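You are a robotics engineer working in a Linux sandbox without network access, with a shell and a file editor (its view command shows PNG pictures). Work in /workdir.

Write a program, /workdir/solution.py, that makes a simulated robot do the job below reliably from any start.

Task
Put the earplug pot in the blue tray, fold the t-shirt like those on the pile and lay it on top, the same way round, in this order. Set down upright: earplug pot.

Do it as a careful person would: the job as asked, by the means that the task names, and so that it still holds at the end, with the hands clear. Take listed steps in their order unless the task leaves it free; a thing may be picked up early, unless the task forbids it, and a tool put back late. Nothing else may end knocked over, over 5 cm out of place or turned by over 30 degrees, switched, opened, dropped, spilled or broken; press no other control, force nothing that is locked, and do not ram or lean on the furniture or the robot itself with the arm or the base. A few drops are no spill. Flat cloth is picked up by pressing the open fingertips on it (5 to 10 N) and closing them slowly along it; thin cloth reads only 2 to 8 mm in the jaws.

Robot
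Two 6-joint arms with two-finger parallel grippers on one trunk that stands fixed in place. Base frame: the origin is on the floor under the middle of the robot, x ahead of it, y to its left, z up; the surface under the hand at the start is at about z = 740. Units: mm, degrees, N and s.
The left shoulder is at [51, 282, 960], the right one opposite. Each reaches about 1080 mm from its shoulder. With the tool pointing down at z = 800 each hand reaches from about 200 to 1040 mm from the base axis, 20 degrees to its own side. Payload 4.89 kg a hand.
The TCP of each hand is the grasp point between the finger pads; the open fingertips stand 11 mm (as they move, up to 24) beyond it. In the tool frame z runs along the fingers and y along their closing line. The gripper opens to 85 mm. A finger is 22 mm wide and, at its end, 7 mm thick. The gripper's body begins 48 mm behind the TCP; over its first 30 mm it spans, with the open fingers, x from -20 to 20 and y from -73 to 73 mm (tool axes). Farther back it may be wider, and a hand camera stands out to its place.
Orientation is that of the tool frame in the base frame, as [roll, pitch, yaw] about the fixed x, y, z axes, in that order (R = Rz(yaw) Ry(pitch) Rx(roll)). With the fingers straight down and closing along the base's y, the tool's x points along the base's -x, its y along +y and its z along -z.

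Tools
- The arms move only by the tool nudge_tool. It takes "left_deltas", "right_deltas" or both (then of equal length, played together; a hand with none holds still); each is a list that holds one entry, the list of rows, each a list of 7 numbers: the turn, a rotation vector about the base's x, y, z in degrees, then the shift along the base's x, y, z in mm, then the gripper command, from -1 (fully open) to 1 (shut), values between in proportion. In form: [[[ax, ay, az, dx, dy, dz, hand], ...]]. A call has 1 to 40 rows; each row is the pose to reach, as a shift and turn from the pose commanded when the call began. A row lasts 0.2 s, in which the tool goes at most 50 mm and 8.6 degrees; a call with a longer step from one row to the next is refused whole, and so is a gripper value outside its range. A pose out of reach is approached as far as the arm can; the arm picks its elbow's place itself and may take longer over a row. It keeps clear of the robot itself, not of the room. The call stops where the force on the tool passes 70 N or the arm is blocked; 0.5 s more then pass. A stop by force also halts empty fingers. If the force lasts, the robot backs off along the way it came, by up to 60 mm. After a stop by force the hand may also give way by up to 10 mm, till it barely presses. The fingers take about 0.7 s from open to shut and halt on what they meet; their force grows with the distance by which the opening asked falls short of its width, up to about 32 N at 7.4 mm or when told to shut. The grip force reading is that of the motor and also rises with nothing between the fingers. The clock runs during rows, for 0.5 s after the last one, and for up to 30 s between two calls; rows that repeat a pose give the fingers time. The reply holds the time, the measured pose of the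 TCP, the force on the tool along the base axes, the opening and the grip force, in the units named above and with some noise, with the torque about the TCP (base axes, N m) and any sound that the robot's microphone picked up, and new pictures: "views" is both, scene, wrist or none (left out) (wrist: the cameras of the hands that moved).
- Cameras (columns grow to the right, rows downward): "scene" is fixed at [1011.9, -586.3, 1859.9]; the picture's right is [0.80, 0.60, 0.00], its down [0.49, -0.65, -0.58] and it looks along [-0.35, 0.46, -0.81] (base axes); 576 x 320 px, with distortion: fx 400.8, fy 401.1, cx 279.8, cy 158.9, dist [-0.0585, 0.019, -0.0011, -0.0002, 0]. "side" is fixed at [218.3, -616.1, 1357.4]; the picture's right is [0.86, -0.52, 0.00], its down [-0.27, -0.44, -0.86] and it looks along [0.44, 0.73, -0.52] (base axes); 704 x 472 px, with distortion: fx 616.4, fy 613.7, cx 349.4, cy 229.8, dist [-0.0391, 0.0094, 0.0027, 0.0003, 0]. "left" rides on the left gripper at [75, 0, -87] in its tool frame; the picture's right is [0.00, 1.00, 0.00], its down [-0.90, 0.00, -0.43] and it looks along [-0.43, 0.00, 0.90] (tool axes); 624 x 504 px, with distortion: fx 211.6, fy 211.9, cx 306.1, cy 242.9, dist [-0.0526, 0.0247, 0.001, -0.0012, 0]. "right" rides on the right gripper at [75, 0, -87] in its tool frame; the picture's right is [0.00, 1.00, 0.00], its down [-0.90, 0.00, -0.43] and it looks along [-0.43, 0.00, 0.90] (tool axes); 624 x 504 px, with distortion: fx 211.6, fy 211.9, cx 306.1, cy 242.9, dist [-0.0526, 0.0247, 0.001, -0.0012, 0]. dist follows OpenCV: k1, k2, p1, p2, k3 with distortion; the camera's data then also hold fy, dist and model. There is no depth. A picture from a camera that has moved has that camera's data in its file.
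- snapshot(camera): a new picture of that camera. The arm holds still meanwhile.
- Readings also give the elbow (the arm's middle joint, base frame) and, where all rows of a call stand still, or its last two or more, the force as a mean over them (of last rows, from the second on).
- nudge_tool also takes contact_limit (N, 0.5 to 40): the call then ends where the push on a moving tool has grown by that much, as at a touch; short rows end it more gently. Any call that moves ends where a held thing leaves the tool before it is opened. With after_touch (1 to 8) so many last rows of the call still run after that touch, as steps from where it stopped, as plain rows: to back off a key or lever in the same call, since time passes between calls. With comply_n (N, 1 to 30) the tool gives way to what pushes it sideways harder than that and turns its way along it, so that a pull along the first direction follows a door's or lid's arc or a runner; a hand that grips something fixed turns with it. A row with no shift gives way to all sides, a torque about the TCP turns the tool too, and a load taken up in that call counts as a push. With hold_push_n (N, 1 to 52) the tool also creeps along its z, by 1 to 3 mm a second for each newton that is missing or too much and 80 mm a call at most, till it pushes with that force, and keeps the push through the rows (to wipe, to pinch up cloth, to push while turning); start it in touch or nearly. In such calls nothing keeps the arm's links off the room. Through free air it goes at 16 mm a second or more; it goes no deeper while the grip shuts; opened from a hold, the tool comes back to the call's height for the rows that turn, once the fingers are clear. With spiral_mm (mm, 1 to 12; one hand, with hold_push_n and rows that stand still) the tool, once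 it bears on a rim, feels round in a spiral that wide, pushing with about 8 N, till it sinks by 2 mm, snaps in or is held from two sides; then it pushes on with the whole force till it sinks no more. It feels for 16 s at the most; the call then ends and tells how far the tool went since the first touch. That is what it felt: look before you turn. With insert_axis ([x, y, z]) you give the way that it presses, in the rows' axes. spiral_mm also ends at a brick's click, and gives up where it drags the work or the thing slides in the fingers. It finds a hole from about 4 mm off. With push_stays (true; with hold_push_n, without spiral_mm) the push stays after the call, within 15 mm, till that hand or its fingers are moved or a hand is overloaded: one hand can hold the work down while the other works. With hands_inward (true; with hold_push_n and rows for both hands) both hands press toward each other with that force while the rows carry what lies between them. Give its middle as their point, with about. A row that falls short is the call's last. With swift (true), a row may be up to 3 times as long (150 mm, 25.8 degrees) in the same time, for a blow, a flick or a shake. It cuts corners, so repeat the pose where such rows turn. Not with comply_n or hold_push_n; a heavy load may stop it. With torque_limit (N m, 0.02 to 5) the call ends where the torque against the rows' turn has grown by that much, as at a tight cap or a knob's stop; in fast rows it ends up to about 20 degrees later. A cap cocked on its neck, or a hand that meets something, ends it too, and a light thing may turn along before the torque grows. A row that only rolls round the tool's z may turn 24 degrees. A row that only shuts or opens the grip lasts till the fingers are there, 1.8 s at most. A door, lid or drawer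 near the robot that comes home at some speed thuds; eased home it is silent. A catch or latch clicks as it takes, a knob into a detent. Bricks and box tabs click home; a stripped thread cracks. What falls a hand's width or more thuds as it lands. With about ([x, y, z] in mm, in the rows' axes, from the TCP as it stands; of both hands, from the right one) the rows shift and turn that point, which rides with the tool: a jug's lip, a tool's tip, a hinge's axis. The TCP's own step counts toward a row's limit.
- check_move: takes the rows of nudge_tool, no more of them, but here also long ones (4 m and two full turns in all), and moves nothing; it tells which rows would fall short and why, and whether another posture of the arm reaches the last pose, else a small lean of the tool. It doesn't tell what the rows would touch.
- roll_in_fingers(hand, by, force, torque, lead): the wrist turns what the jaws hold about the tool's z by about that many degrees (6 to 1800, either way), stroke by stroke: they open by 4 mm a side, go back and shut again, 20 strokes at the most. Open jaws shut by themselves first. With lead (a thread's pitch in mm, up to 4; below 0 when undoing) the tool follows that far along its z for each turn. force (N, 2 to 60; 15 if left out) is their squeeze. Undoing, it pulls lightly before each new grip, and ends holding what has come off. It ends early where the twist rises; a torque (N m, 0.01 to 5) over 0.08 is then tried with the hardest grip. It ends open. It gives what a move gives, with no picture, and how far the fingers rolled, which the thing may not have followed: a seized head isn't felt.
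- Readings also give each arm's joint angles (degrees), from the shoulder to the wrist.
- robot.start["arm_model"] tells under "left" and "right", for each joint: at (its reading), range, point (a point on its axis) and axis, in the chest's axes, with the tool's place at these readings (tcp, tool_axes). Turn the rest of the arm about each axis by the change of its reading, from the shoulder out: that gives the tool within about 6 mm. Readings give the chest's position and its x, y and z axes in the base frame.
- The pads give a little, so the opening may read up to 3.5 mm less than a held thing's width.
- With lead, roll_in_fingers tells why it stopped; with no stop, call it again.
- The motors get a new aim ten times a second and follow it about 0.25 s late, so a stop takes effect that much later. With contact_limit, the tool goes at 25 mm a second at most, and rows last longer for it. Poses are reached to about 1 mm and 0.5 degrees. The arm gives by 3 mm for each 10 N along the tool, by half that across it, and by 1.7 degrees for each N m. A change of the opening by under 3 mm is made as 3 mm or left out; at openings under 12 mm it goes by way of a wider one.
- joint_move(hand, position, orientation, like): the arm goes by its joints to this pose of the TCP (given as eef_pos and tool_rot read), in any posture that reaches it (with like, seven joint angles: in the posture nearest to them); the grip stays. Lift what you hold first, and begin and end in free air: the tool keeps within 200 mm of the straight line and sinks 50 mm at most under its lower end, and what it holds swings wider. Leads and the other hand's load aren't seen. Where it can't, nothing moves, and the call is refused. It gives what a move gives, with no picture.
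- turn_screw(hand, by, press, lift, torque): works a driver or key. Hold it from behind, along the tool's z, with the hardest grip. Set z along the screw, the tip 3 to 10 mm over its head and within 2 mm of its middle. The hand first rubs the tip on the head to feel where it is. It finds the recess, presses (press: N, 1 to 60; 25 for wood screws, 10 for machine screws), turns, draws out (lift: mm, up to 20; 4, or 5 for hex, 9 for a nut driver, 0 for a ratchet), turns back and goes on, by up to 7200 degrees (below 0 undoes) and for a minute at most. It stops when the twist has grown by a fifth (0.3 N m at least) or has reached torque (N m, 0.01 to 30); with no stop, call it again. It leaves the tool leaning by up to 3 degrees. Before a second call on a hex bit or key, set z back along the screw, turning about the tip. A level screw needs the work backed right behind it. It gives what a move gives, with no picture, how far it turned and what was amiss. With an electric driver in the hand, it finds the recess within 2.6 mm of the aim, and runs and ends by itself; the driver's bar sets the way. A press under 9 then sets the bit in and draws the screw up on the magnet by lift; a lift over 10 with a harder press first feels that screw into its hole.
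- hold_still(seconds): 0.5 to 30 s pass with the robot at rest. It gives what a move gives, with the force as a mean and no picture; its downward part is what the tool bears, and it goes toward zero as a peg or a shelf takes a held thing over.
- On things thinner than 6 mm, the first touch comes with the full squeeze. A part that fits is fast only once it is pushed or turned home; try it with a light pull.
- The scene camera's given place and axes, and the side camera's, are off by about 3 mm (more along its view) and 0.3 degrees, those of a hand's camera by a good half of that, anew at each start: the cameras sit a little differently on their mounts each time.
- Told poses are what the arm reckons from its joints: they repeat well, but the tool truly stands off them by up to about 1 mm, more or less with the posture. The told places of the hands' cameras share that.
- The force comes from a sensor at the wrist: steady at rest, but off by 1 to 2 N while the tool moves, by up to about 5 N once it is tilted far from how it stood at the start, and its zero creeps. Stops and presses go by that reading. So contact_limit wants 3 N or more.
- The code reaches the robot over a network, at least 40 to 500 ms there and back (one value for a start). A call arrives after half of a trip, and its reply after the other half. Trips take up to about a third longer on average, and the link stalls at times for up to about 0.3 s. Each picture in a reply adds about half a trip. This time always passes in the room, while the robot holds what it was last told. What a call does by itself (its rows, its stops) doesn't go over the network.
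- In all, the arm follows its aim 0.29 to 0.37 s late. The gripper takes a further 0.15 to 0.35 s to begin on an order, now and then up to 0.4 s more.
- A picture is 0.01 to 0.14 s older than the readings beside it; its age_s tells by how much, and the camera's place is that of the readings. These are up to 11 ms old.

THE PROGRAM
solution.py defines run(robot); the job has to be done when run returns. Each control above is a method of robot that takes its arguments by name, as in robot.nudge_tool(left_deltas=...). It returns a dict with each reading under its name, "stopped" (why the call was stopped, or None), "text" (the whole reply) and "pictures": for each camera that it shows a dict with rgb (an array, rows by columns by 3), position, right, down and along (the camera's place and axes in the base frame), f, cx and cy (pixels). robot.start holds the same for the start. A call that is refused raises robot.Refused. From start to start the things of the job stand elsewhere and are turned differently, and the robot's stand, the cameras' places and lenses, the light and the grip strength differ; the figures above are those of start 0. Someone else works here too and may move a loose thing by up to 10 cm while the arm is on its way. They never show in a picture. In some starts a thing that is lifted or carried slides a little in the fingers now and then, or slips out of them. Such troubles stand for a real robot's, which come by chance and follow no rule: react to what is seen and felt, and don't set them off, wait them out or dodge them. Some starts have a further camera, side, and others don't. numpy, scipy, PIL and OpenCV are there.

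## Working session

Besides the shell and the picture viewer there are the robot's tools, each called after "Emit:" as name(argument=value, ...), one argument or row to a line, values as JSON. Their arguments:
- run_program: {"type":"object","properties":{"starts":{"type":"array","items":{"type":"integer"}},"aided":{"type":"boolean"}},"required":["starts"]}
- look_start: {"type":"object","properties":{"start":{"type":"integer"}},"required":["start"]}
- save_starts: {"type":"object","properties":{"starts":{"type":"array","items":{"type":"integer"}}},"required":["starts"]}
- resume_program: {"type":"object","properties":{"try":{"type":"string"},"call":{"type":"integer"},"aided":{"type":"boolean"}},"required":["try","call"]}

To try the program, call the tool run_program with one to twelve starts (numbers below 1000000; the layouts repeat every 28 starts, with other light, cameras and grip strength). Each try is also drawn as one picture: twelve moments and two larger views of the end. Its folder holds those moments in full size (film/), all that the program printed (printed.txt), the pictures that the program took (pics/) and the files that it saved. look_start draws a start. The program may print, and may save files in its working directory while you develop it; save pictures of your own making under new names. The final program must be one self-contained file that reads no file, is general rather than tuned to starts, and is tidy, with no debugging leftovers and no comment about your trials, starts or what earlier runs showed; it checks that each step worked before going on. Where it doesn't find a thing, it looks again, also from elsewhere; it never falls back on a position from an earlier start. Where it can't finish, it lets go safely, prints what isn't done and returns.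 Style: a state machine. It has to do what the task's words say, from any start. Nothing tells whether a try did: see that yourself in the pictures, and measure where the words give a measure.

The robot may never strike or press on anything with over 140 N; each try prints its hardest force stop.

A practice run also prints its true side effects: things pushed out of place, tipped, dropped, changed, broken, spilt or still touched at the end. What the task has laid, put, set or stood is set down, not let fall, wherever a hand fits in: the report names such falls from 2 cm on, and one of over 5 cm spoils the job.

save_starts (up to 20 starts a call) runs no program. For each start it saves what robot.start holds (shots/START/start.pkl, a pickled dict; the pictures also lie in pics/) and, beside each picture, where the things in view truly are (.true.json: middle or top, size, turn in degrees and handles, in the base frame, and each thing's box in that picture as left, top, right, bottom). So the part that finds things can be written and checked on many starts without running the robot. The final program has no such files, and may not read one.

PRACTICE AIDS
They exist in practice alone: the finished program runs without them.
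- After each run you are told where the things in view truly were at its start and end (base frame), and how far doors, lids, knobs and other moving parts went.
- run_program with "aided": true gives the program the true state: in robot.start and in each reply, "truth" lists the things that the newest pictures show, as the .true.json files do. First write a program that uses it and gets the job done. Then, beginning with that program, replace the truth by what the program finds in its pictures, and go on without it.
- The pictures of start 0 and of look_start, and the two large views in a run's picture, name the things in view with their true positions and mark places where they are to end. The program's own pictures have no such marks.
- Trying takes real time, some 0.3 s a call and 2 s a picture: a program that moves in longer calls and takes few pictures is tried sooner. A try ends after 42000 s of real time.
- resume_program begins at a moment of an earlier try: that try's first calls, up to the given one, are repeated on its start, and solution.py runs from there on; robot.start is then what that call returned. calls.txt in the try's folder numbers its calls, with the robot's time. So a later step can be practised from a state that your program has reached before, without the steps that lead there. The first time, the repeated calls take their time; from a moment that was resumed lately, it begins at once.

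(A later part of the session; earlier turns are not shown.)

```bash
cd /workdir/dev; ls; wc -l f/*; cat f/a_see.py
```

```text
all.py
build.sh
c95.py
cmp.py
co.py
crop.py
dbg.py
e1.py
e2.py
e3.py
ed.py
ev.py
ex.npy
ex.py
ex2.npy
ex2.py
ex3.py
f
f_018
f_024
fake.py
fin.py
geo.py
hg.py
hs.py
job.py
job_0.py
job_a.py
job_a_v1.py
job_b.py
job_b_v1.py
job_old.py
job_p.py
job_r.py
job_r1.py
lib0.py
log.txt
m1.png
m2.png
mkr.sh
mkvar.py
mont.py
mot.py
nk.py
nk2.py
nk3.py
nk4.py
nk5.py
nl.py
o.png
o2.png
obl.py
oc.py
op.py
pat.py
pk.py
pv.py
r1.txt
r2.txt
reach.py
rel.py
sf.py
sim.py
sim2.py
sk.py
solution_016.py
solution_024.py
sv.py
t_all.py
t_col.py
t_pall.py
t_pd.py
t_pf.py
t_pile.py
t_pot.py
t_pv.py
t_px.py
t_tall.py
t_tr.py
top.py
var.py
vis.py
vis2.py
vis2_old.py
vis3.py
wd.py
wp.py
  491 f/a_see.py
  180 f/b_move.py
  564 f/c_job.py
   26 f/extra_lay.py
   25 f/extra_tip.py
   23 f/extra_tipfull.py
   72 f/inst.py
   14 f/mk.py
 1395 total
"""Puts the earplug pot in the blue tray, folds the t-shirt like those on the pile and lays it on top.

Lengths are in mm and angles in degrees, in the robot's base frame. The states of the job (class Job):

    survey
    seek_pot -> aim_at_pot -> grip_pot -> carry_pot (or right_pot, if it lies) -> set_pot -> leave_pot -> seek_pot
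    view_shirt -> fold_side -> check_side (for each side) -> fold_half -> check_half
    turn_round -> lift_pack -> lay_pack -> pat_pack -> check_pile -> seek_pot (a last look at the tray)
"""
from collections import Counter
from contextlib import suppress

import cv2
import numpy as np
from scipy.spatial import cKDTree
from scipy.spatial.transform import Rotation

# The robot
HANDS = ("left", "right")
SHOULDER_AXIS = {"left": np.array([60.0, 420.0]), "right": np.array([60.0, -420.0])}
SHOULDER_Z = 960.0
NEAREST, FARTHEST = 178.0, 792.0  # usable distance from shoulder to wrist
OPEN = 85.0
TIP = 24.0  # from the TCP to the shut fingertips
LOOKOUTS = (((600, 520), (700, -200)), ((700, 200), (800, -350)), ((800, 350), (500, -300)), ((500, 300), (650, -550)))

# The things
TABLE_Z = 740.0
POT_WIDTH, POT_HEIGHT, LID_HEIGHT = 33.0, 52.0, 10.0
POT_GRIP = POT_WIDTH - 6
TRAY_WIDTH, TRAY_HEIGHT, TRAY_FLOOR = 108.0, 35.0, 4.0
PILE_AREA = 100e3  # a pile shows smaller than this, an open shirt larger

# Handling the cloth
EDGE_INSET, FOLD_INSET = 26.0, 38.0  # how far a pinch begins inside a plain edge and inside a fold
HANG_SLACK = 8.0  # a side fold opens while the shirt hangs, so it is made this much narrower than the pile
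SLEEVE_SLACK = {-1: 1.0, 1: 6.0}  # for each side, how much farther out than the hem the cuff is folded over
HEM_SHORT = 6.0  # the hem is laid this far short of the collar's points
GRIP_LEAN = {"left": 0.0, "right": 12.0}  # how far each hand leans to the shirt's middle when it takes the fold
TUCK = 10.0  # how much farther both lean while the shirt hangs, which holds its side folds shut
LAY_SPREAD, LAY_STRETCH = 78.0, 3.0  # each hand's distance from the shirt's middle, and how far it draws it taut
LAY_END = 34.0  # from the fold to the fingertips, once the shirt is laid
PATS = ((29.0, 24.0), (82.0, 40.0))  # how far from the fold, and with what opening, the laid shirt is patted flat
NEAT = 25.0  # how far a neatly folded shirt may be off the pile's size and edges

POT = "putting the earplug pot in the blue tray"
FOLD = "folding the t-shirt"
LAY = "laying the t-shirt neatly on the pile"


# Plane geometry

def unit(v):
    v = np.asarray(v, float)
    return v / np.linalg.norm(v)


def heading(degrees):
    return np.array([np.cos(np.radians(degrees)), np.sin(np.radians(degrees))])


def bearing(v):
    return float(np.degrees(np.arctan2(v[1], v[0])))


def wrap(degrees, period=360.0):
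    return (degrees + period / 2) % period - period / 2


def distance(a, b):
    return float(np.linalg.norm(np.subtract(a, b)))


class Frame:
    """A place and direction on the bench: u runs along it, v to its left."""

    def __init__(self, origin, yaw):
        self.origin, self.yaw = np.array(origin[:2], float), float(wrap(yaw))
        self.axes = np.array([heading(yaw), heading(yaw + 90)])

    def local(self, xy):
        return (np.asarray(xy, float)[..., :2] - self.origin) @ self.axes.T

    def world(self, uv):
        return self.origin + np.asarray(uv, float) @ self.axes

    def moved(self, uv, turn=0.0):
        return Frame(self.world(uv), self.yaw + turn)


def area(outline):
    return abs(cv2.contourArea(outline.astype(np.float32)))


def centroid(outline):
    m = cv2.moments(outline.astype(np.float32))
    return np.array([m["m10"], m["m01"]]) / m["m00"]


def fill(outline):
    """The share of its smallest rectangle that a patch covers."""
    return area(outline) / np.prod(cv2.minAreaRect(outline.astype(np.float32))[1])


def gap(points, outline):
    """The least distance of any of the points from a patch, below 0 inside it."""
    ring = outline.astype(np.float32)
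    return -max(cv2.pointPolygonTest(ring, (float(x), float(y)), True) for x, y in np.reshape(points, (-1, 2)))


def square(frame, length, width):
    return frame.world(np.array([[1, 1], [-1, 1], [-1, -1], [1, -1]]) * [length / 2, width / 2])


def level_grid(frame, half_u, half_v, step):
    u, v = np.meshgrid(np.arange(-half_u, half_u + 0.1, step), np.arange(-half_v, half_v + 0.1, step), indexing="ij")
    return frame.world(np.c_[u.ravel(), v.ravel()]), u.shape


def resample(outline, step=2.0):
    ring = np.vstack([outline, outline[:1]])
    run_length = np.r_[0, np.cumsum(np.linalg.norm(np.diff(ring, axis=0), axis=1))]
    at = np.arange(0, run_length[-1], step)
    return np.c_[np.interp(at, run_length, ring[:, 0]), np.interp(at, run_length, ring[:, 1])]


def fit_line(x, y):
    """Slope and offset of a line through the points, heedless of strays."""
    weight = np.ones(len(x))
    for _ in range(8):
        line = np.polyfit(x, y, 1, w=weight)
        weight = 1 / np.sqrt(1 + ((y - np.polyval(line, x)) / 2.0) ** 2)
    return line


def box_of(outline, yaw):
    """The frame (at the middle, nearest to yaw), length and width of a roughly square patch."""
    frame = Frame(centroid(outline), yaw + wrap(cv2.minAreaRect(outline.astype(np.float32))[2] - yaw, 90))
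    for _ in range(2):
        u, v = frame.local(outline).T
        flank = np.abs(u - (u.max() + u.min()) / 2) < 0.36 * np.ptp(u)
        left, right = (fit_line(u[flank & side], v[flank & side]) for side in (v > 0, v < 0))
        slope, offset = (left + right) / 2
        end = np.abs(v) < 0.4 * (left[1] - right[1])
        back, front = np.percentile(u[end & (u < 0)], 25), np.percentile(u[end & (u > 0)], 75)
        frame = frame.moved(((back + front) / 2, offset), np.degrees(np.arctan(slope)))
    return frame, float(front - back), float(left[1] - right[1])


def raggedness(outline, frame, width):
    """How far the front edge of a square patch strays from a straight line."""
    u, v = frame.local(outline).T
    edge = (u > 0) & (np.abs(v) < 0.42 * width)
    return float(np.std(u[edge] - np.polyval(np.polyfit(v[edge], u[edge], 1), v[edge])))


def collar_offset(outline, frame):
    """How far left of the middle the collar's two points lie on a folded shirt's front edge; 0 if they are hidden."""
    uv = frame.local(outline)
    zones = (uv[np.abs(uv[:, 1] - at) < half] for at, half in ((57, 28), (-57, 28), (0, 15)))
    left, right, neck = (zone[zone[:, 0].argmax()] for zone in zones)
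    return float(left[1] + right[1]) / 2 if min(left[0], right[0]) > neck[0] + 5 else 0.0


def over_bench(xy):
    return 200 < xy[0] < 1200 and abs(xy[1]) < 900


# Cameras and colours

def lens(pic):
    matrix = np.array([[pic["f"], 0, pic["cx"]], [0, pic.get("fy", pic["f"]), pic["cy"]], [0, 0, 1.0]])
    return matrix, np.array(pic.get("dist", np.zeros(5)), float)


def camera_axes(pic):
    return np.array([pic["right"], pic["down"], pic["along"]], float)


def on_level(pic, pixels, z):
    """Where the pixels' rays meet the level z."""
    flat = cv2.undistortPoints(np.asarray(pixels, np.float64).reshape(-1, 1, 2), *lens(pic))[:, 0]
    rays, eye = np.c_[flat, np.ones(len(flat))] @ camera_axes(pic), np.asarray(pic["position"], float)
    return eye[:2] + rays[:, :2] * ((z - eye[2]) / np.minimum(rays[:, 2], -0.05))[:, None]


def to_pixels(pic, points):
    seen = (np.asarray(points, float).reshape(-1, 3) - pic["position"]) @ camera_axes(pic).T
    seen[:, 2] = np.maximum(seen[:, 2], 1.0)
    return cv2.projectPoints(seen, np.zeros(3), np.zeros(3), *lens(pic))[0][:, 0]


def sample(pic, image, xy, z):
    """What an image, laid over the picture, shows at places of the level z."""
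    at = to_pixels(pic, np.c_[xy, np.full(len(xy), z)]).astype(np.float32).reshape(1, -1, 2)
    return cv2.remap(image.astype(np.float32), at, None, cv2.INTER_LINEAR)[0]


def smoothed(pic):
    return cv2.GaussianBlur(pic["rgb"].astype(np.float32), (0, 0), 0.7)


def morph(mask, operation, size):
    return cv2.morphologyEx(mask.astype(np.uint8), operation, np.ones((size, size), np.uint8))


def patches(mask, least):
    contours = cv2.findContours(mask.astype(np.uint8), cv2.RETR_EXTERNAL, cv2.CHAIN_APPROX_NONE)[0]
    return [c[:, 0].astype(float) for c in contours if cv2.contourArea(c) >= least]


def colours(pic):
    """Masks of a picture's pixels by hue, which shade hardly changes; body and lid are the pot's."""
    red, green, blue = cv2.split(smoothed(pic) + 1)
    greenish = (green > 1.15 * red + 5) & (green > blue + 2)
    bench_hue = np.median((green / blue)[greenish]) if greenish.any() else 1.25
    tray = (blue > 1.12 * green + 3) & (blue > 1.3 * red + 3)
    walled = np.zeros(tray.shape, np.uint8)
    for contour in patches(tray, 100):
        cv2.fillConvexPoly(walled, cv2.convexHull(contour.astype(np.int32)), 1)
    walled = (morph(walled, cv2.MORPH_ERODE, 5) > 0) & ~tray
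    body = (green > 1.35 * red + 4) & ((green > 1.28 * bench_hue * blue + 2) | walled)
    body |= (green > 1.85 * bench_hue * blue + 2) & (red < 1.6 * green) & (green < 110)
    dark = (green < 55) & ~body & ~tray
    warmest = np.where(green < 115, 1.7, 1.25)
    lid = (red > 0.87 * green) & (red < warmest * green) & (blue > 0.68 * green) & (blue < 1.12 * green) & ~dark
    return dict(bench=greenish & ~body, body=body, tray=tray, dark=dark, lid=lid, cloth=red > 1.3 * green + 15)


# Seeing the tray and the pot

def fit_tray(pic, around):
    """The tray's frame, from a square fitted to what shows as tray and as bench; None if none fits."""
    xy, shape = level_grid(Frame(around, 0), 200, 200, 2.5)
    masks = colours(pic)
    blue, bench = ([sample(pic, masks[name], xy, TABLE_Z + z) > 0.5 for z in (TRAY_HEIGHT, 3.0)]
                   for name in ("tray", "bench"))
    votes = (np.float32(blue[0] & blue[1]) - (bench[0] | bench[1])).reshape(shape)
    cells, cells_shape = level_grid(Frame((0, 0), 0), 90, 90, 2.5)
    best = (-np.inf, None, None)
    for yaw in np.arange(-45, 45, 5.0):
        off = np.abs(Frame((0, 0), yaw).local(cells)).max(1).reshape(cells_shape) - TRAY_WIDTH / 2
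        inside = (off <= 0).astype(np.float32)
        score = cv2.filter2D(votes, -1, inside - ((off > 0) & (off < 10)), borderType=cv2.BORDER_CONSTANT)
        if score.max() > best[0]:
            best = score.max(), Frame(xy[score.argmax()], yaw), inside.sum()
    return best[1] if best[0] > 0.5 * best[2] else None


def find_tray(pics):
    """The tray's frame, from the nearest camera that shows a blue patch of its size; None if none does."""
    seen = []
    for pic in pics:
        for contour in patches(colours(pic)["tray"], 100):
            plan = on_level(pic, cv2.convexHull(contour.astype(np.float32))[:, 0], TABLE_Z + TRAY_HEIGHT / 2)
            if 0.4 < area(plan) / TRAY_WIDTH ** 2 < 2.6 and over_bench(centroid(plan)):
                seen.append((pic, centroid(plan)))
    seen.sort(key=lambda sight: distance(sight[0]["position"], np.r_[sight[1], TABLE_Z]))
    return next(filter(None, (fit_tray(*sight) for sight in seen)), None)


class Pot:
    """The pot's place; lying is the bearing from its foot to its lid, or None while it stands."""

    def __init__(self, xy, lying=None):
        self.xy, self.lying = np.array(xy, float), lying

    @property
    def stands(self):
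        return self.lying is None

    def silhouettes(self, pic):
        """The pixel outlines of body and lid, the farther one first."""
        if self.stands:
            middle, axes = np.r_[self.xy, TABLE_Z + POT_HEIGHT / 2], np.eye(3)
        else:
            middle = np.r_[self.xy, TABLE_Z + POT_WIDTH / 2]
            axes = np.array([[0, 0, 1], [*heading(self.lying + 90), 0], [*heading(self.lying), 0]])
        ring = POT_WIDTH / 2 * heading(np.arange(0, 360, 30)).T @ axes[:2]
        levels = np.array([0, POT_HEIGHT - LID_HEIGHT, POT_HEIGHT]) - POT_HEIGHT / 2
        pixels = to_pixels(pic, middle + levels[:, None, None] * axes[2] + ring).astype(np.float32)
        parts = [("body", cv2.convexHull(pixels[:24])[:, 0]), ("lid", cv2.convexHull(pixels[12:])[:, 0])]
        return parts if (pic["position"] - middle) @ axes[2] > levels[1] else parts[::-1]

    def match(self, pic, masks):
        """How many pixels speak for this pose less those against it, and the share of body and lid that shows."""
        parts = self.silhouettes(pic)
        corners = np.vstack([outline for _, outline in parts])
        low, high = np.floor(corners.min(0)).astype(int) - 3, np.ceil(corners.max(0)).astype(int) + 4
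        if low.min() < 0 or (high > pic["rgb"].shape[1::-1]).any():
            return -np.inf, 0.0
        window = np.s_[low[1]:high[1], low[0]:high[0]]
        drawn = np.zeros((high - low)[::-1], np.uint8)
        for name, outline in parts:
            cv2.fillConvexPoly(drawn, np.round((outline - low) * 8).astype(np.int32), 1 + (name == "lid"), shift=3)
        hits = [masks[name][window][drawn == k] for k, name in ((1, "body"), (2, "lid"))]
        spilt = masks["lid"][window][(drawn == 0) & (morph(drawn, cv2.MORPH_DILATE, 7) > 0)]
        score = sum(2 * h.sum() - h.size for h in hits) + masks["dark"][window][drawn > 0].sum() - spilt.sum()
        return float(score), min(h.sum() / (h.size + 3) for h in hits)

    def fitted(self, pic, masks):
        """The best match near this pose, and the pose that has it."""
        pot, best = self, self.match(pic, masks)
        for step in (8, 8, 4, 4, 2, 1):
            moves = [Pot(pot.xy + step * heading(a), pot.lying) for a in range(0, 360, 60)]
            if not pot.stands:
                moves += [Pot(pot.xy, pot.lying + 2 * step * sign) for sign in (1, -1)]
            for move in moves:
                match = move.match(pic, masks)
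                if match > best:
                    pot, best = move, match
        return best, pot


def find_pot(pics):
    """The pot as the picture that shows it best has it; None if it isn't seen."""
    found = []
    for pic in pics:
        masks = colours(pic)
        near_lid = morph(masks["lid"], cv2.MORPH_DILATE, 9) > 0
        for contour in sorted(patches(masks["body"], 8), key=area)[-6:]:
            xy = on_level(pic, centroid(contour), TABLE_Z + POT_WIDTH / 2)[0]
            if over_bench(xy) and near_lid[tuple(contour[:, ::-1].astype(int).T)].any():
                guesses = (Pot(xy + 5 * heading(a), a) for a in range(0, 360, 20))
                lying = max(guesses, key=lambda guess: guess.match(pic, masks)[::-1])
                (score, shown), pot = max((p.fitted(pic, masks) for p in (Pot(xy), lying)), key=lambda fit: fit[0])
                if score > 20 and shown > 0.3:
                    found.append((score, pot))
    return max(found, key=lambda fit: fit[0])[1] if found else None


# Seeing the cloth

def cloth_contours(pic):
    """Pixel contours of the reddish patches that are largely of the cloth's full colour, or too bright to tell."""
    red, green, _ = cv2.split(smoothed(pic))
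    excess = red - green
    ratio = excess / (red + green + 20)
    reddish = morph((ratio > 0.06) & (excess > 25), cv2.MORPH_OPEN, 5)
    labels = cv2.connectedComponents(reddish)[1]
    full = (reddish > 0) & ((ratio > 0.2) | (red > 244))
    core = (np.bincount(labels.ravel(), full.ravel()) > 0.4 * np.bincount(labels.ravel()))[labels]
    if core.sum() < 200:
        return []
    zoom = dict(dsize=None, fx=2, fy=2, interpolation=cv2.INTER_LINEAR)
    near = cv2.resize(morph(core, cv2.MORPH_DILATE, 15), **zoom) > 0
    mask = (cv2.resize(excess, **zoom) > 0.25 * np.median(excess[core])) & near
    return [contour / 2 - 0.25 for contour in patches(morph(mask, cv2.MORPH_CLOSE, 3), 2000)]


def cloth_outlines(pic, z):
    outlines = [resample(on_level(pic, contour, z)) for contour in cloth_contours(pic)]
    return [o for o in outlines if len(o) > 50 and area(o) > 5000 and over_bench(centroid(o))]


def nearest_outline(pic, z, xy):
    outlines = [o for o in cloth_outlines(pic, z) if area(o) > 15e3]
    return min(outlines, key=lambda o: distance(centroid(o), xy), default=None)


def find_piles(pics):
    """Pairs of a smaller patch of cloth, by its rough place, and an open shirt's outline beside it, likeliest first."""
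    spreads = [o for pic in pics for o in cloth_outlines(pic, TABLE_Z + 3) if PILE_AREA < area(o) < 3 * PILE_AREA]
    piles = [o for pic in pics for o in cloth_outlines(pic, TABLE_Z + 45) if 15e3 < area(o) < PILE_AREA]
    pairs = []
    for pile in sorted(piles, key=lambda o: -min(area(o), 50e3) * fill(o) ** 2):
        beside = [spread for spread in spreads if gap(centroid(pile), spread) > 60]
        if beside:
            pairs.append((centroid(pile), max(beside, key=area)))
    return pairs


def cut_off(pic, outline, z):
    """How much of a patch's outline runs along the fingers or the picture's border."""
    hidden = morph(colours(pic)["dark"], cv2.MORPH_OPEN, 13)
    hidden[[0, -1]] = hidden[:, [0, -1]] = 1
    return float(np.mean(sample(pic, morph(hidden, cv2.MORPH_DILATE, 7), outline, z) > 0.5))


def shifted(before, after):
    """The share of the cloth that lies elsewhere in a fixed camera's later picture."""
    was, now = colours(before), colours(after)
    bared, covered = (was["cloth"] & now["bench"]).sum(), (was["bench"] & now["cloth"]).sum()
    return min(bared, covered) / (was["cloth"].sum() + 1)


def bench_edge(pic, hem):
    """How near to the robot the bench reaches in front of the hem's frame."""
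    bench, edges = colours(pic)["bench"], []
    for across in range(-240, 241, 60):
        line = hem.world((-6, across)) - np.outer(np.arange(0, 200, 4.0), [1, 0])
        off = np.convolve(sample(pic, bench, line, TABLE_Z) < 0.5, np.ones(3), "valid") == 3
        edges.append(line[off.argmax() if off.any() else -1, 0])
    return float(np.median(edges))


class FlatShirt:
    """The spread shirt in its own frame, whose origin is the middle of the hem."""

    def __init__(self, outline):
        middle, tree = centroid(outline), cKDTree(outline)

        def asymmetry(yaw):
            mirror = Frame(middle, yaw)
            return tree.query(mirror.world(mirror.local(outline[::6]) * [1, -1]))[0].mean()

        frame = Frame(middle, min(np.arange(0, 180, 3.0), key=asymmetry))
        uv = frame.local(outline)
        if uv[np.abs(uv[:, 1]).argmax(), 0] < 0:
            frame = frame.moved((0, 0), 180)
        for _ in range(2):
            u, v = frame.local(outline).T
            share = (u - u.min()) / np.ptp(u)
            body = (share > 0.08) & (share < 0.45)
            left, right = (fit_line(u[body & side], v[body & side]) for side in (v > 0, v < 0))
            slope, offset = (left + right) / 2
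            hem = np.median(u[(share < 0.06) & (np.abs(v) < 0.8 * left[1])])
            frame = frame.moved((hem, offset + slope * hem), np.degrees(np.arctan(slope)))
        self.frame, self.shape = frame, frame.local(outline)
        self.asymmetry = asymmetry(frame.yaw)
        self.half_width = float(left[1] - right[1]) / 2
        self.length = float(self.shape[:, 0].max())

    def cuff(self, side):
        """The upper and the lower corner of a sleeve's opening."""
        sleeve = self.shape[side * self.shape[:, 1] > self.half_width + 12]
        return sleeve[(sleeve @ [0.2, side]).argmax()], sleeve[(sleeve @ [-1.0, 0.15 * side]).argmax()]

    def follow(self, outline, keep):
        """Moves the frame so that the kept part of the shape lies on the outline."""
        part, tree = self.shape[keep][::2], cKDTree(outline)
        for scale in (30, 30, 20, 20, 10, 10, 6, 6, 4, 4, 4, 3, 3, 3):
            points = self.frame.world(part)
            miss, index = tree.query(points)
            along = np.roll(outline, -3, 0)[index] - np.roll(outline, 3, 0)[index]
            normal = along[:, ::-1] * [1, -1] / (np.linalg.norm(along, axis=1, keepdims=True) + 1e-9)
            arm = points - self.frame.origin
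            rows = np.c_[normal, arm[:, 0] * normal[:, 1] - arm[:, 1] * normal[:, 0]]
            weight = 1 / (1 + (miss / scale) ** 2)
            error = np.sum((outline[index] - points) * normal, 1)
            step = np.linalg.lstsq(rows * weight[:, None], error * weight, rcond=None)[0]
            self.frame = Frame(self.frame.origin + step[:2], self.frame.yaw + np.degrees(step[2]))


def print_on(pic, frame, z):
    """Places of the level z round the frame, and how plainly each shows white print on cloth."""
    xy, shape = level_grid(frame, 81, 81, 3)
    rgb = sample(pic, pic["rgb"], xy, z).reshape(*shape, 3)
    pale = rgb[..., 1] / (rgb[..., 0] + 1)
    other = morph((pale > 1.1) | (rgb[..., 0] < 70), cv2.MORPH_DILATE, 7) > 0
    white = np.where(other, 0, np.maximum(pale - np.median(pale) - 0.08, 0))
    return xy, cv2.GaussianBlur(white, (0, 0), 1.2).ravel()


def print_frame(pic, frame, z):
    """The frame at the print's middle that runs across its lines, nearest to the given one; None without print."""
    xy, white = print_on(pic, frame, z)
    if white.sum() < 10:
        return None
    lines = np.linalg.eigh(np.cov(xy.T, aweights=white))[1][:, 1]
    return Frame(np.average(xy, 0, white), frame.yaw + wrap(bearing(lines) + 90 - frame.yaw, 180))


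def print_level(pics, frame):
    """The height at which two pictures show the print at the same place; None if there is none."""
    levels = np.arange(TABLE_Z + 6, TABLE_Z + 160, 2.0)
    pairs = ([print_on(pic, frame, z)[1] for pic in pics] for z in levels)
    likeness = [a @ b / (np.linalg.norm(a) * np.linalg.norm(b) + 1e-9) for a, b in pairs]
    return float(levels[np.argmax(likeness)]) if max(likeness) > 0.8 else None


def neckline(pic, frame, z):
    """How plainly a collar's dark arc shows at the front of a folded shirt."""
    xy, shape = level_grid(frame, 140, 100, 2)
    red = np.log(sample(pic, pic["rgb"][..., 0], xy, z) + 10).reshape(shape)
    dark = cv2.GaussianBlur(red, (0, 0), 3) - cv2.GaussianBlur(red, (0, 0), 1.2)
    u, v, radius, angle = np.meshgrid(np.arange(90, 135, 4), np.arange(-20, 21, 4), np.arange(44, 72, 4),
                                      np.radians(np.arange(-66, 67, 6)), indexing="ij")
    cells = np.array([140 + u - radius * np.cos(angle), 100 + v + radius * np.sin(angle)]) / 2
    return float(np.percentile(dark[tuple(cells.round().astype(int))], 25, axis=3).max())


def collar_first(pic, frame, z):
    """A folded shirt's frame, turned by quarters so that it points to the collar; None if it isn't face up."""
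    printed = print_frame(pic, frame, z)
    if printed is None:
        return None
    turn = 90 * round(wrap(printed.yaw - frame.yaw) / 90)
    return max((frame.moved((0, 0), turn + half) for half in (0, 180)), key=lambda f: neckline(pic, f, z))
```

```bash
cd /workdir/dev; cat f/b_move.py
```

```text
# Moving the arms

def leaning(lean):
    return Rotation.from_rotvec(np.radians([lean[1], -lean[0], 0.0]))


def attitude(yaw=0.0, lean=(0.0, 0.0)):
    """Fingers down, closing across yaw; lean (degrees, as a level vector) is where they point."""
    return leaning(lean) * Rotation.from_euler("xyz", [180, 0, 180 + yaw], degrees=True)


def closing_yaw(outward, near):
    """The yaw nearest to near at which the jaws close along the bearing outward."""
    return near + wrap(outward + 90 - near, 180)


class Way:
    """A waypoint of one hand: the place of the shut fingertips, the attitude and the opening."""

    def __init__(self, xy, z, turn, width=0.0):
        self.tip, self.turn, self.width = np.array([xy[0], xy[1], z], float), turn, float(width)

    @property
    def tcp(self):
        return self.tip - self.turn.apply([0, 0, TIP])

    def but(self, xy=None, z=None, turn=None, width=None, shift=(0, 0, 0)):
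        way = Way(self.tip if xy is None else xy, self.tip[2] if z is None else z,
                  self.turn if turn is None else turn, self.width if width is None else width)
        way.tip += shift
        return way

    def over(self, z):
        return self.but(z=max(self.tip[2], z))

    def along(self, length):
        return self.but(shift=self.turn.apply([0, 0, length]))

    def turn_to(self, other):
        """The rotation vector, in degrees, from this attitude to the other's."""
        return np.degrees((other.turn * self.turn.inv()).as_rotvec())

    def towards(self, other, share):
        turn = Rotation.from_rotvec(np.radians(self.turn_to(other)) * share) * self.turn
        tip = self.tip + (other.tip - self.tip) * share
        return Way(tip, tip[2], turn, self.width + (other.width - self.width) * share)


def stretch(hand, way):
    """The distance from the shoulder to the first wrist joint that this waypoint asks of the arm."""
    tool = way.turn.apply([0, 0, 1.0])
    wrist = way.tcp - 242 * tool - [*SHOULDER_AXIS[hand], SHOULDER_Z]
    aside = np.arcsin(min(1.0, 134 / np.linalg.norm(wrist[:2]))) * (1 if hand == "left" else -1)
    ahead = heading(bearing(wrist) + np.degrees(aside))
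    back = unit(np.cross([-ahead[1], ahead[0], 0], tool))
    return float(np.hypot((wrist[:2] + 100 * back[:2]) @ ahead, wrist[2] + 100 * back[2]))


def in_reach(hand, way):
    return NEAREST < stretch(hand, way) < FARTHEST


def within_reach(hand, wanted):
    """The waypoint with the least added lean, to or from the shoulder, that brings it within the arm's reach."""
    radial = unit(wanted.tip[:2] - SHOULDER_AXIS[hand])
    sign = 1 if stretch(hand, wanted) > (NEAREST + FARTHEST) / 2 else -1
    for more in np.arange(0, 50, 1.5):
        way = wanted.but(turn=leaning(sign * more * radial) * wanted.turn)
        if in_reach(hand, way):
            break
    return way


def reaching(hand, xy, z, yaw, lean=(0.0, 0.0), width=0.0):
    return within_reach(hand, Way(xy, z, attitude(yaw, lean), width))


def eye_over(hand, xy, height):
    """The open hand with its camera at that height over a place of the bench."""
    return reaching(hand, np.add(xy, [75, 0]), TABLE_Z + height - 87 - TIP, 0, width=OPEN)


def aslant(pot, lean):
    """The hand at a lying pot, leaning away from the lid; at a lean of 90 degrees less the pot stands."""
    yaw, middle = pot.lying + 180, (POT_WIDTH if lean > 0 else POT_HEIGHT) / 2
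    return Way(pot.xy, TABLE_Z + 3 + middle, attitude(yaw, lean * heading(yaw)), 56).along(9)


def swing(count):
    """The steps of a fold: the share of the flap that is still outside (1 to -1) and the share done (0 to 1)."""
    share = np.linspace(0, 1, count + 1)[1:]
    outside = 0.5 * np.cos(np.pi * share) + 0.5 - share
    return list(zip(outside, (1 - outside) / 2))


class Arms:
    """Both arms, moved through waypoints; reply is the robot's latest."""

    ROW_SECONDS, MOST_ROWS = 0.2, 40

    def __init__(self, robot):
        self.robot, self.reply = robot, robot.start
        self.asked = {hand: self.width(hand) for hand in HANDS}

    def width(self, hand):
        return float(self.reply[hand + "_grip_width"])

    def grip(self, hand):
        return float(self.reply[hand + "_grasp_force"])

    def picture(self, camera):
        return self.reply["pictures"][camera]

    def pictures(self):
        return list(self.reply["pictures"].values())

    def now(self, hand):
        turn = Rotation.from_euler("xyz", self.reply[hand + "_tool_rot"], degrees=True)
        tip = np.array(self.reply[hand + "_eef_pos"], float) + turn.apply([0, 0, TIP])
        return Way(tip, tip[2], turn, self.asked[hand])

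    def is_at(self, hand, way):
        now = self.now(hand)
        return distance(now.tip, way.tip) < 14 and np.linalg.norm(now.turn_to(way)) < 10

    def steps(self, paths, speed, spin, grip_speed):
        """The paths cut into rows, so that the hands pass their waypoints together."""
        at = {hand: self.now(hand) for hand in paths}
        steps = {hand: [] for hand in paths}
        for k in range(max(map(len, paths.values()))):
            goal = {hand: path[min(k, len(path) - 1)] for hand, path in paths.items()}
            seconds = max(max(distance(goal[h].tcp, at[h].tcp) / speed, np.linalg.norm(at[h].turn_to(goal[h])) / spin,
                              abs(goal[h].width - at[h].width) / grip_speed) for h in paths)
            count = max(1, int(np.ceil(seconds / self.ROW_SECONDS - 0.02)))
            for hand in paths:
                steps[hand] += [at[hand].towards(goal[hand], (i + 1) / count) for i in range(count)]
            at = goal
        return steps

    @staticmethod
    def row(start, way):
        return np.r_[start.turn_to(way), way.tcp - start.tcp, np.clip(1 - 2 * way.width / OPEN, -1, 1)].tolist()

    def move(self, paths, speed=230.0, spin=40.0, grip_speed=120.0, **options):
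        """Plays the hands' waypoints together; tells whether the hands got to the last."""
        steps = self.steps(paths, speed, spin, grip_speed)
        at = {hand: self.now(hand) for hand in paths}
        for first in range(0, max(map(len, steps.values())), self.MOST_ROWS):
            part = {hand: ways[first:first + self.MOST_ROWS] for hand, ways in steps.items()}
            deltas = {hand + "_deltas": [[self.row(at[hand], way) for way in part[hand]]] for hand in paths}
            self.reply = self.robot.nudge_tool(**deltas, **options)
            at = {hand: part[hand][-1] for hand in paths}
            self.asked.update({hand: at[hand].width for hand in paths})
            if self.reply["stopped"]:
                return False
        return all(self.is_at(hand, at[hand]) for hand in paths)

    def by_joints(self, hand, way):
        """Takes a free hand there in the posture nearest to the one it began in, if it can."""
        with suppress(self.robot.Refused):
            self.reply = self.robot.joint_move(hand=hand, position=way.tcp.tolist(),
                                               orientation=way.turn.as_euler("xyz", degrees=True).tolist(),
                                               like=list(self.robot.start[hand + "_joint angles"]))

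    def travel(self, goals, **options):
        """Moves free hands, rising first and sinking last; one that finds no straight way goes by its joints."""
        clear, high = TABLE_Z + 100, TABLE_Z + 170
        for attempt in range(3):
            for hand, goal in goals.items():
                if attempt and not self.reply["stopped"] and not self.is_at(hand, goal):
                    self.move({hand: [self.now(hand).over(high)]})
                    self.by_joints(hand, goal.over(high))
            paths = {hand: [self.now(hand).over(clear), goal.over(clear), goal] for hand, goal in goals.items()}
            if self.move(paths, **options):
                return True
            if self.reply["stopped"] and "left the tool" not in self.reply["stopped"]:
                break
        return False
```

```bash
cd /workdir/dev; sed -n 1,290p f/c_job.py
```

```text
# The job

class Unfinished(Exception):
    """The job can't go on."""


class Job:
    """The state machine: each state is a method that does one step, checks it and gives the next state."""

    def __init__(self, robot):
        self.arms = Arms(robot)
        self.done = dict.fromkeys((POT, FOLD, LAY), False)
        self.scene = self.eye = self.spread = self.outline = self.bench_from = None
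        self.pile = self.pile_size = self.pile_top = None
        self.pot = self.tray = self.pot_goal = None
        self.shirt = self.pull_to = self.pack = self.pack_size = None
        self.pot_lean, self.side, self.trail = 0, -1, {}

    @property
    def pile_edge(self):
        return square(self.pile, *np.add(self.pile_size, 16))

    def room(self, points):
        """How far the points keep from pile and tray."""
        return min(gap(points, self.pile_edge), gap(points, square(self.tray, TRAY_WIDTH, TRAY_WIDTH)))

    # Looking round

    def look(self, xy, height):
        """Takes pictures with the left hand over xy and the right one over the pile."""
        goals = {"left": eye_over("left", xy, height), "right": eye_over("right", self.pile.origin - [30, 0], 420)}
        self.arms.travel(goals, views="both")
        self.scene = self.arms.picture("scene")

    def search(self):
        """Gives the pictures at hand, then those from one lookout after another."""
        yield self.arms.pictures()
        for places in LOOKOUTS:
            self.arms.travel({hand: eye_over(hand, xy, 450) for hand, xy in zip(HANDS, places)}, views="both")
            yield self.arms.pictures()

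    def measure_pile(self):
        """Takes the pile's place and size from the right hand's picture; tells whether it shows a pile."""
        pic = self.arms.picture("right")
        outline = nearest_outline(pic, self.pile_top - 14, self.pile.origin)
        if outline is None or fill(outline) < 0.85 or not 30e3 < area(outline) < 80e3:
            return False
        frame = collar_first(pic, box_of(outline, self.pile.yaw)[0], self.pile_top - 4)
        if frame is not None:
            self.pile, *self.pile_size = box_of(outline, frame.yaw)
        return frame is not None

    def survey(self):
        """Finds the open shirt and the pile, and the pile's height from two sides."""
        for pics in self.search():
            for place, self.spread in find_piles(pics)[:2]:
                self.eye = np.array([self.spread[:, 0].max() - 310, centroid(self.spread)[1]])
                self.arms.travel({"right": eye_over("right", place - [30, 160], 420)}, views="wrist")
                aside = self.arms.picture("right")
                outline = nearest_outline(aside, TABLE_Z + 45, place)
                self.pile = Frame(centroid(outline) if outline is not None and area(outline) < PILE_AREA else place, 0)
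                self.look(self.eye, 520)
                level = print_level([aside, self.arms.picture("right")], self.pile)
                if level:
                    self.pile_top = level + 4
                    if self.measure_pile():
                        return self.seek_pot
        raise Unfinished("the open t-shirt or the pile can't be found")

    # The pot

    def in_tray(self, xy):
        return np.abs(self.tray.local(xy)).max() < TRAY_WIDTH / 2 - 14

    def pot_is_placed(self):
        return self.pot.stands and self.in_tray(self.pot.xy)

    def holds_pot(self):
        return abs(self.arms.width("right") - POT_WIDTH) < 3.5

    def carrying_height(self, xy):
        """How high the pot's underside has to be on its way to xy."""
        passes_pile = gap(np.linspace(self.pot.xy, xy, 12), self.pile_edge) < 35
        return 12 + (self.pile_top if passes_pile else TABLE_Z + TRAY_HEIGHT)

    def standing_grip(self, xy, foot, width):
        """The right hand at a standing pot: leaning if its reach asks that, else turned to where there is room."""
        def merit(yaw):
            fingers = Frame(xy, yaw).world([(0, -60), (0, -40), (0, 40), (0, 60)])
            return min(self.room(fingers), 25) - 0.1 * abs(yaw)

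        if self.pot_lean:
            radial = bearing(xy - SHOULDER_AXIS["right"])
            turn = attitude(radial, self.pot_lean * heading(radial))
        else:
            turn = attitude(0 if self.in_tray(xy) else max(np.arange(-90, 91, 10.0), key=merit))
        return Way(xy, foot + 35, turn, width).along(18)

    def free_place(self):
        """Where and how the pot has to lie for the hand to have the reach and the room to stand it up."""
        def cost(pot):
            hand = Frame(pot.xy, pot.lying).world([(u, 0) for u in (-220, -110, 0, 120)])
            far = max(stretch("right", aslant(pot, lean)) for lean in (30, -60))
            off_cloth = max(gap(xy, self.spread) for xy in hand[:3])
            return max(0, far - 770) + max(0, 90 - self.room(hand)) + 0.3 * off_cloth

        spots = level_grid(Frame(centroid(self.spread) - [60, 160], 0), 80, 120, 40)[0]
        return min((Pot(xy, bearing(SHOULDER_AXIS["right"] - xy) + aside) for xy in spots for aside in (0, 25, 50, 65)),
                   key=cost)

    def pot_ways(self):
        """Where the right hand grips the pot from above; for a lying one also where it lays it at the free place."""
        pot = self.pot
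        if pot.stands:
            for self.pot_lean in (0, 15, 25, 35):
                ways = (self.standing_grip(xy, TABLE_Z, 0) for xy in (pot.xy, self.tray.origin))
                if all(stretch("right", way) < FARTHEST - 5 for way in ways):
                    break
            return self.standing_grip(pot.xy, TABLE_Z, 66), None
        place = self.free_place()
        turn = np.clip(wrap(place.lying - pot.lying), -120, 120)
        xy, yaw, floor = pot.xy, closing_yaw(pot.lying + 90, 40 - turn / 2), TABLE_Z
        if self.in_tray(xy):
            fingers = self.tray.local(square(Frame(xy, yaw), 22, 66))
            beyond = fingers - np.clip(fingers, 10 - TRAY_WIDTH / 2, TRAY_WIDTH / 2 - 10)
            xy, floor = xy - (beyond.max(0) + beyond.min(0)) @ self.tray.axes, floor + TRAY_FLOOR
        grip = reaching("right", xy, floor + 8, yaw, width=52)
        return grip, grip.but(xy=place.xy, z=TABLE_Z + 9, turn=Rotation.from_euler("z", turn, degrees=True) * grip.turn)

    def seek_pot(self):
        """Finds pot and tray; that step is done once the pot stands in the tray."""
        self.pot = self.tray = None
        for pics in self.search():
            self.pot, self.tray = self.pot or find_pot(pics), self.tray or find_tray(pics)
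            if self.pot and self.tray:
                self.done[POT] = self.pot_is_placed()
                if not self.done[POT]:
                    return self.aim_at_pot
                return self.view_shirt if self.shirt is None else None
        raise Unfinished("the earplug pot or the blue tray can't be found")

    def aim_at_pot(self):
        """Comes down to the pot in two steps, looking after each whether it is still there."""
        arms = self.arms
        for near in (False, True):
            way = self.pot_ways()[0]
            if near:
                arms.move({"right": [way.along(-50)]}, speed=100, views="wrist")
            else:
                arms.travel({"left": eye_over("left", LOOKOUTS[0][0], 450), "right": way.along(-70)}, views="both")
            expected, self.pot = self.pot, find_pot(arms.pictures())
            if self.pot is None or self.pot_is_placed():
                return self.seek_pot
            if distance(self.pot.xy, expected.xy) > (5 if near else 15) or self.pot.stands != expected.stands:
                return self.aim_at_pot
        return self.grip_pot

    def grip_pot(self):
        """Grips the pot; one that lies at the free place is gripped aslant, to be stood up."""
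        way, self.pot_goal = self.pot_ways()
        if not self.pot.stands:
            place = self.free_place()
            if distance(self.pot.xy, place.xy) < 50 and abs(wrap(place.lying - self.pot.lying)) < 25:
                way, self.pot_goal = aslant(self.pot, 30), aslant(place, -60)
                self.arms.travel({"right": way.along(-50)})
        if self.arms.move({"right": [way]}, speed=25, contact_limit=6):
            self.arms.move({"right": [way.but(width=POT_GRIP)] * 3}, grip_speed=60)
            if self.holds_pot():
                return self.carry_pot if self.pot.stands else self.right_pot
        return self.leave_pot

    def right_pot(self):
        """Takes the lying pot to the free place, or turns it upright there."""
        self.pot_goal = self.pot_goal.but(width=POT_GRIP)
        lift = (0, 0, self.carrying_height(self.pot_goal.tip[:2]) - TABLE_Z)
        self.arms.move({"right": [self.arms.now("right").but(shift=lift), self.pot_goal.but(shift=lift)]}, speed=150)
        return self.set_pot if self.holds_pot() else self.leave_pot

    def carry_pot(self):
        """Brings the pot over the tray, looking whether that is still there."""
        arms, foot = self.arms, self.carrying_height(self.tray.origin)
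        path = [arms.now("right").but(shift=(0, 0, foot - TABLE_Z))]
        for _ in range(5):
            path.append(self.standing_grip(self.tray.origin, foot, POT_GRIP))
            if not (arms.move({"right": path}, speed=150, views="both") and self.holds_pot()):
                break
            path, seen = [], find_tray(arms.pictures())
            if seen:
                moved, self.tray = distance(seen.origin, self.tray.origin), seen
                if moved < 10:
                    break
        self.pot_goal = self.standing_grip(self.tray.origin, TABLE_Z + TRAY_FLOOR, POT_GRIP)
        return self.set_pot if self.holds_pot() else self.leave_pot

    def set_pot(self):
        """Lowers the pot till it is felt to rest."""
        self.arms.move({"right": [self.pot_goal.but(shift=(0, 0, TRAY_HEIGHT + 4))]}, speed=100)
        self.arms.move({"right": [self.pot_goal.but(shift=(0, 0, -12))]}, speed=25, contact_limit=4)
        return self.leave_pot

    def leave_pot(self):
        """Opens and rises; the pictures from there show how the pot was left."""
        now = self.arms.now("right")
        opened = now.but(width=max(now.width, POT_WIDTH + 13))
        self.arms.move({"right": [opened] * 4 + [opened.but(shift=(0, 0, 75))]}, speed=120, grip_speed=50, views="both")
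        return self.seek_pot

    # Handling cloth

    def holds_cloth(self, hands):
        return all(0.9 < self.arms.width(hand) < 25 for hand in hands)

    def pinch(self, grips, opening, top):
        """Pinches edges of the cloth, unless it has moved since the last look; tells whether the hands hold it.

        grips gives for each hand the inner pad's place, the bearing out of the cloth, the yaw and the lean.
        The inner pad stays where it is pressed on, and the outer one sweeps the edge up to it.
        """
        arms, paths = self.arms, {}
        for hand, (xy, outward, yaw, lean) in grips.items():
            way = reaching(hand, xy + heading(outward) * opening / 2, TABLE_Z, yaw, lean, opening).but(z=top + 3)
            paths[hand] = [way.but(z=TABLE_Z + 95), way]
        if arms.move(paths, views="scene") and shifted(self.scene, arms.picture("scene")) < 0.03:
            for hand, (_, outward, _, _) in grips.items():
                way = arms.now(hand)
                paths[hand] = [way] * 4 + [way.but(shift=[*heading(outward) * (2 - opening / 2), 0], width=0)] * 2
            arms.move(paths, grip_speed=24, hold_push_n=6)
            self.trail = {hand: [arms.now(hand).but(z=top + 8)] for hand in grips}
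            if self.holds_cloth(grips):
                return True
        self.release(grips, opening)
        return False

    def carry(self, paths, final=False, **options):
        """Moves the pinched cloth, leaving out waypoints that a hand falls short of; tells whether it got there.

        If the cloth slips or a hand is held up, takes it back the way it came and lets go.
        A final move, one that ends with letting go, counts as made once most of it is.
        """
        arms, first, total = self.arms, 0, max(map(len, paths.values()))
        while first < total:
            arms.move({hand: path[first:] for hand, path in paths.items()}, **options)
            away = [[distance(way.tip, arms.now(hand).tip) for way in path] for hand, path in paths.items()]
            passed = int(np.sum(away, axis=0).argmin())
            if arms.reply["stopped"] or not self.holds_cloth(paths):
                if final and passed > 0.7 * total:
                    break
                arms.move({hand: (self.trail[hand] + path[:passed])[::-1] for hand, path in paths.items()}, speed=150)
                self.release(paths, 36)
                return False
            first = max(first, passed) + 2
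        for hand, path in paths.items():
            self.trail[hand] += path
        return True

    def release(self, hands, width, away=(0, 0)):
        """Opens and backs out, then shuts to feel whether cloth clings to a finger; if so, lays it down again."""
        down = {hand: self.arms.now(hand) for hand in hands}
        for more in (0, 8, 20):
            paths = {}
            for hand, way in down.items():
                opened = way.but(width=width + more)
                aside = within_reach(hand, opened.but(shift=[*away, 4]))
                out = within_reach(hand, aside.along(-50))
                paths[hand] = [way] * (more > 0) + [opened, opened, aside, out] + [out.but(width=0)] * 3
            self.arms.move(paths, speed=110, grip_speed=70)
            down = {hand: way.but(width=0) for hand, way in down.items() if self.holds_cloth([hand])}
            if not down:
                break

    def see_cloth(self, xy, height, z):
        """Takes the shirt's outline near xy from the left hand's camera; from other places too, till it shows whole."""
        seen = []
        for shift, rise in (((0, 0), 0), ((70, 0), 40), ((0, 90), 40), ((-60, -60), 60)):
            self.look(np.add(xy, shift), height + rise)
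            pic = self.arms.picture("left")
            outlines = [o for o in cloth_outlines(pic, z) if area(o) > 25e3 and gap(centroid(o), self.pile_edge) > 40]
            if outlines:
                outline = min(outlines, key=lambda o: distance(centroid(o), xy))
                seen.append((cut_off(pic, outline, z), outline))
                if seen[-1][0] < 0.015:
                    break
        if not seen:
            raise Unfinished("the t-shirt can't be found")
        self.outline = min(seen, key=lambda sight: sight[0])[1]

    def see_pack(self):
        """Measures the folded shirt on the bench; its frame points to the ragged end, that of the collar."""
        self.see_cloth(self.pack.origin - [20, 0], 400, TABLE_Z + 9)
        frame, length, width = box_of(self.outline, self.pack.yaw)
```

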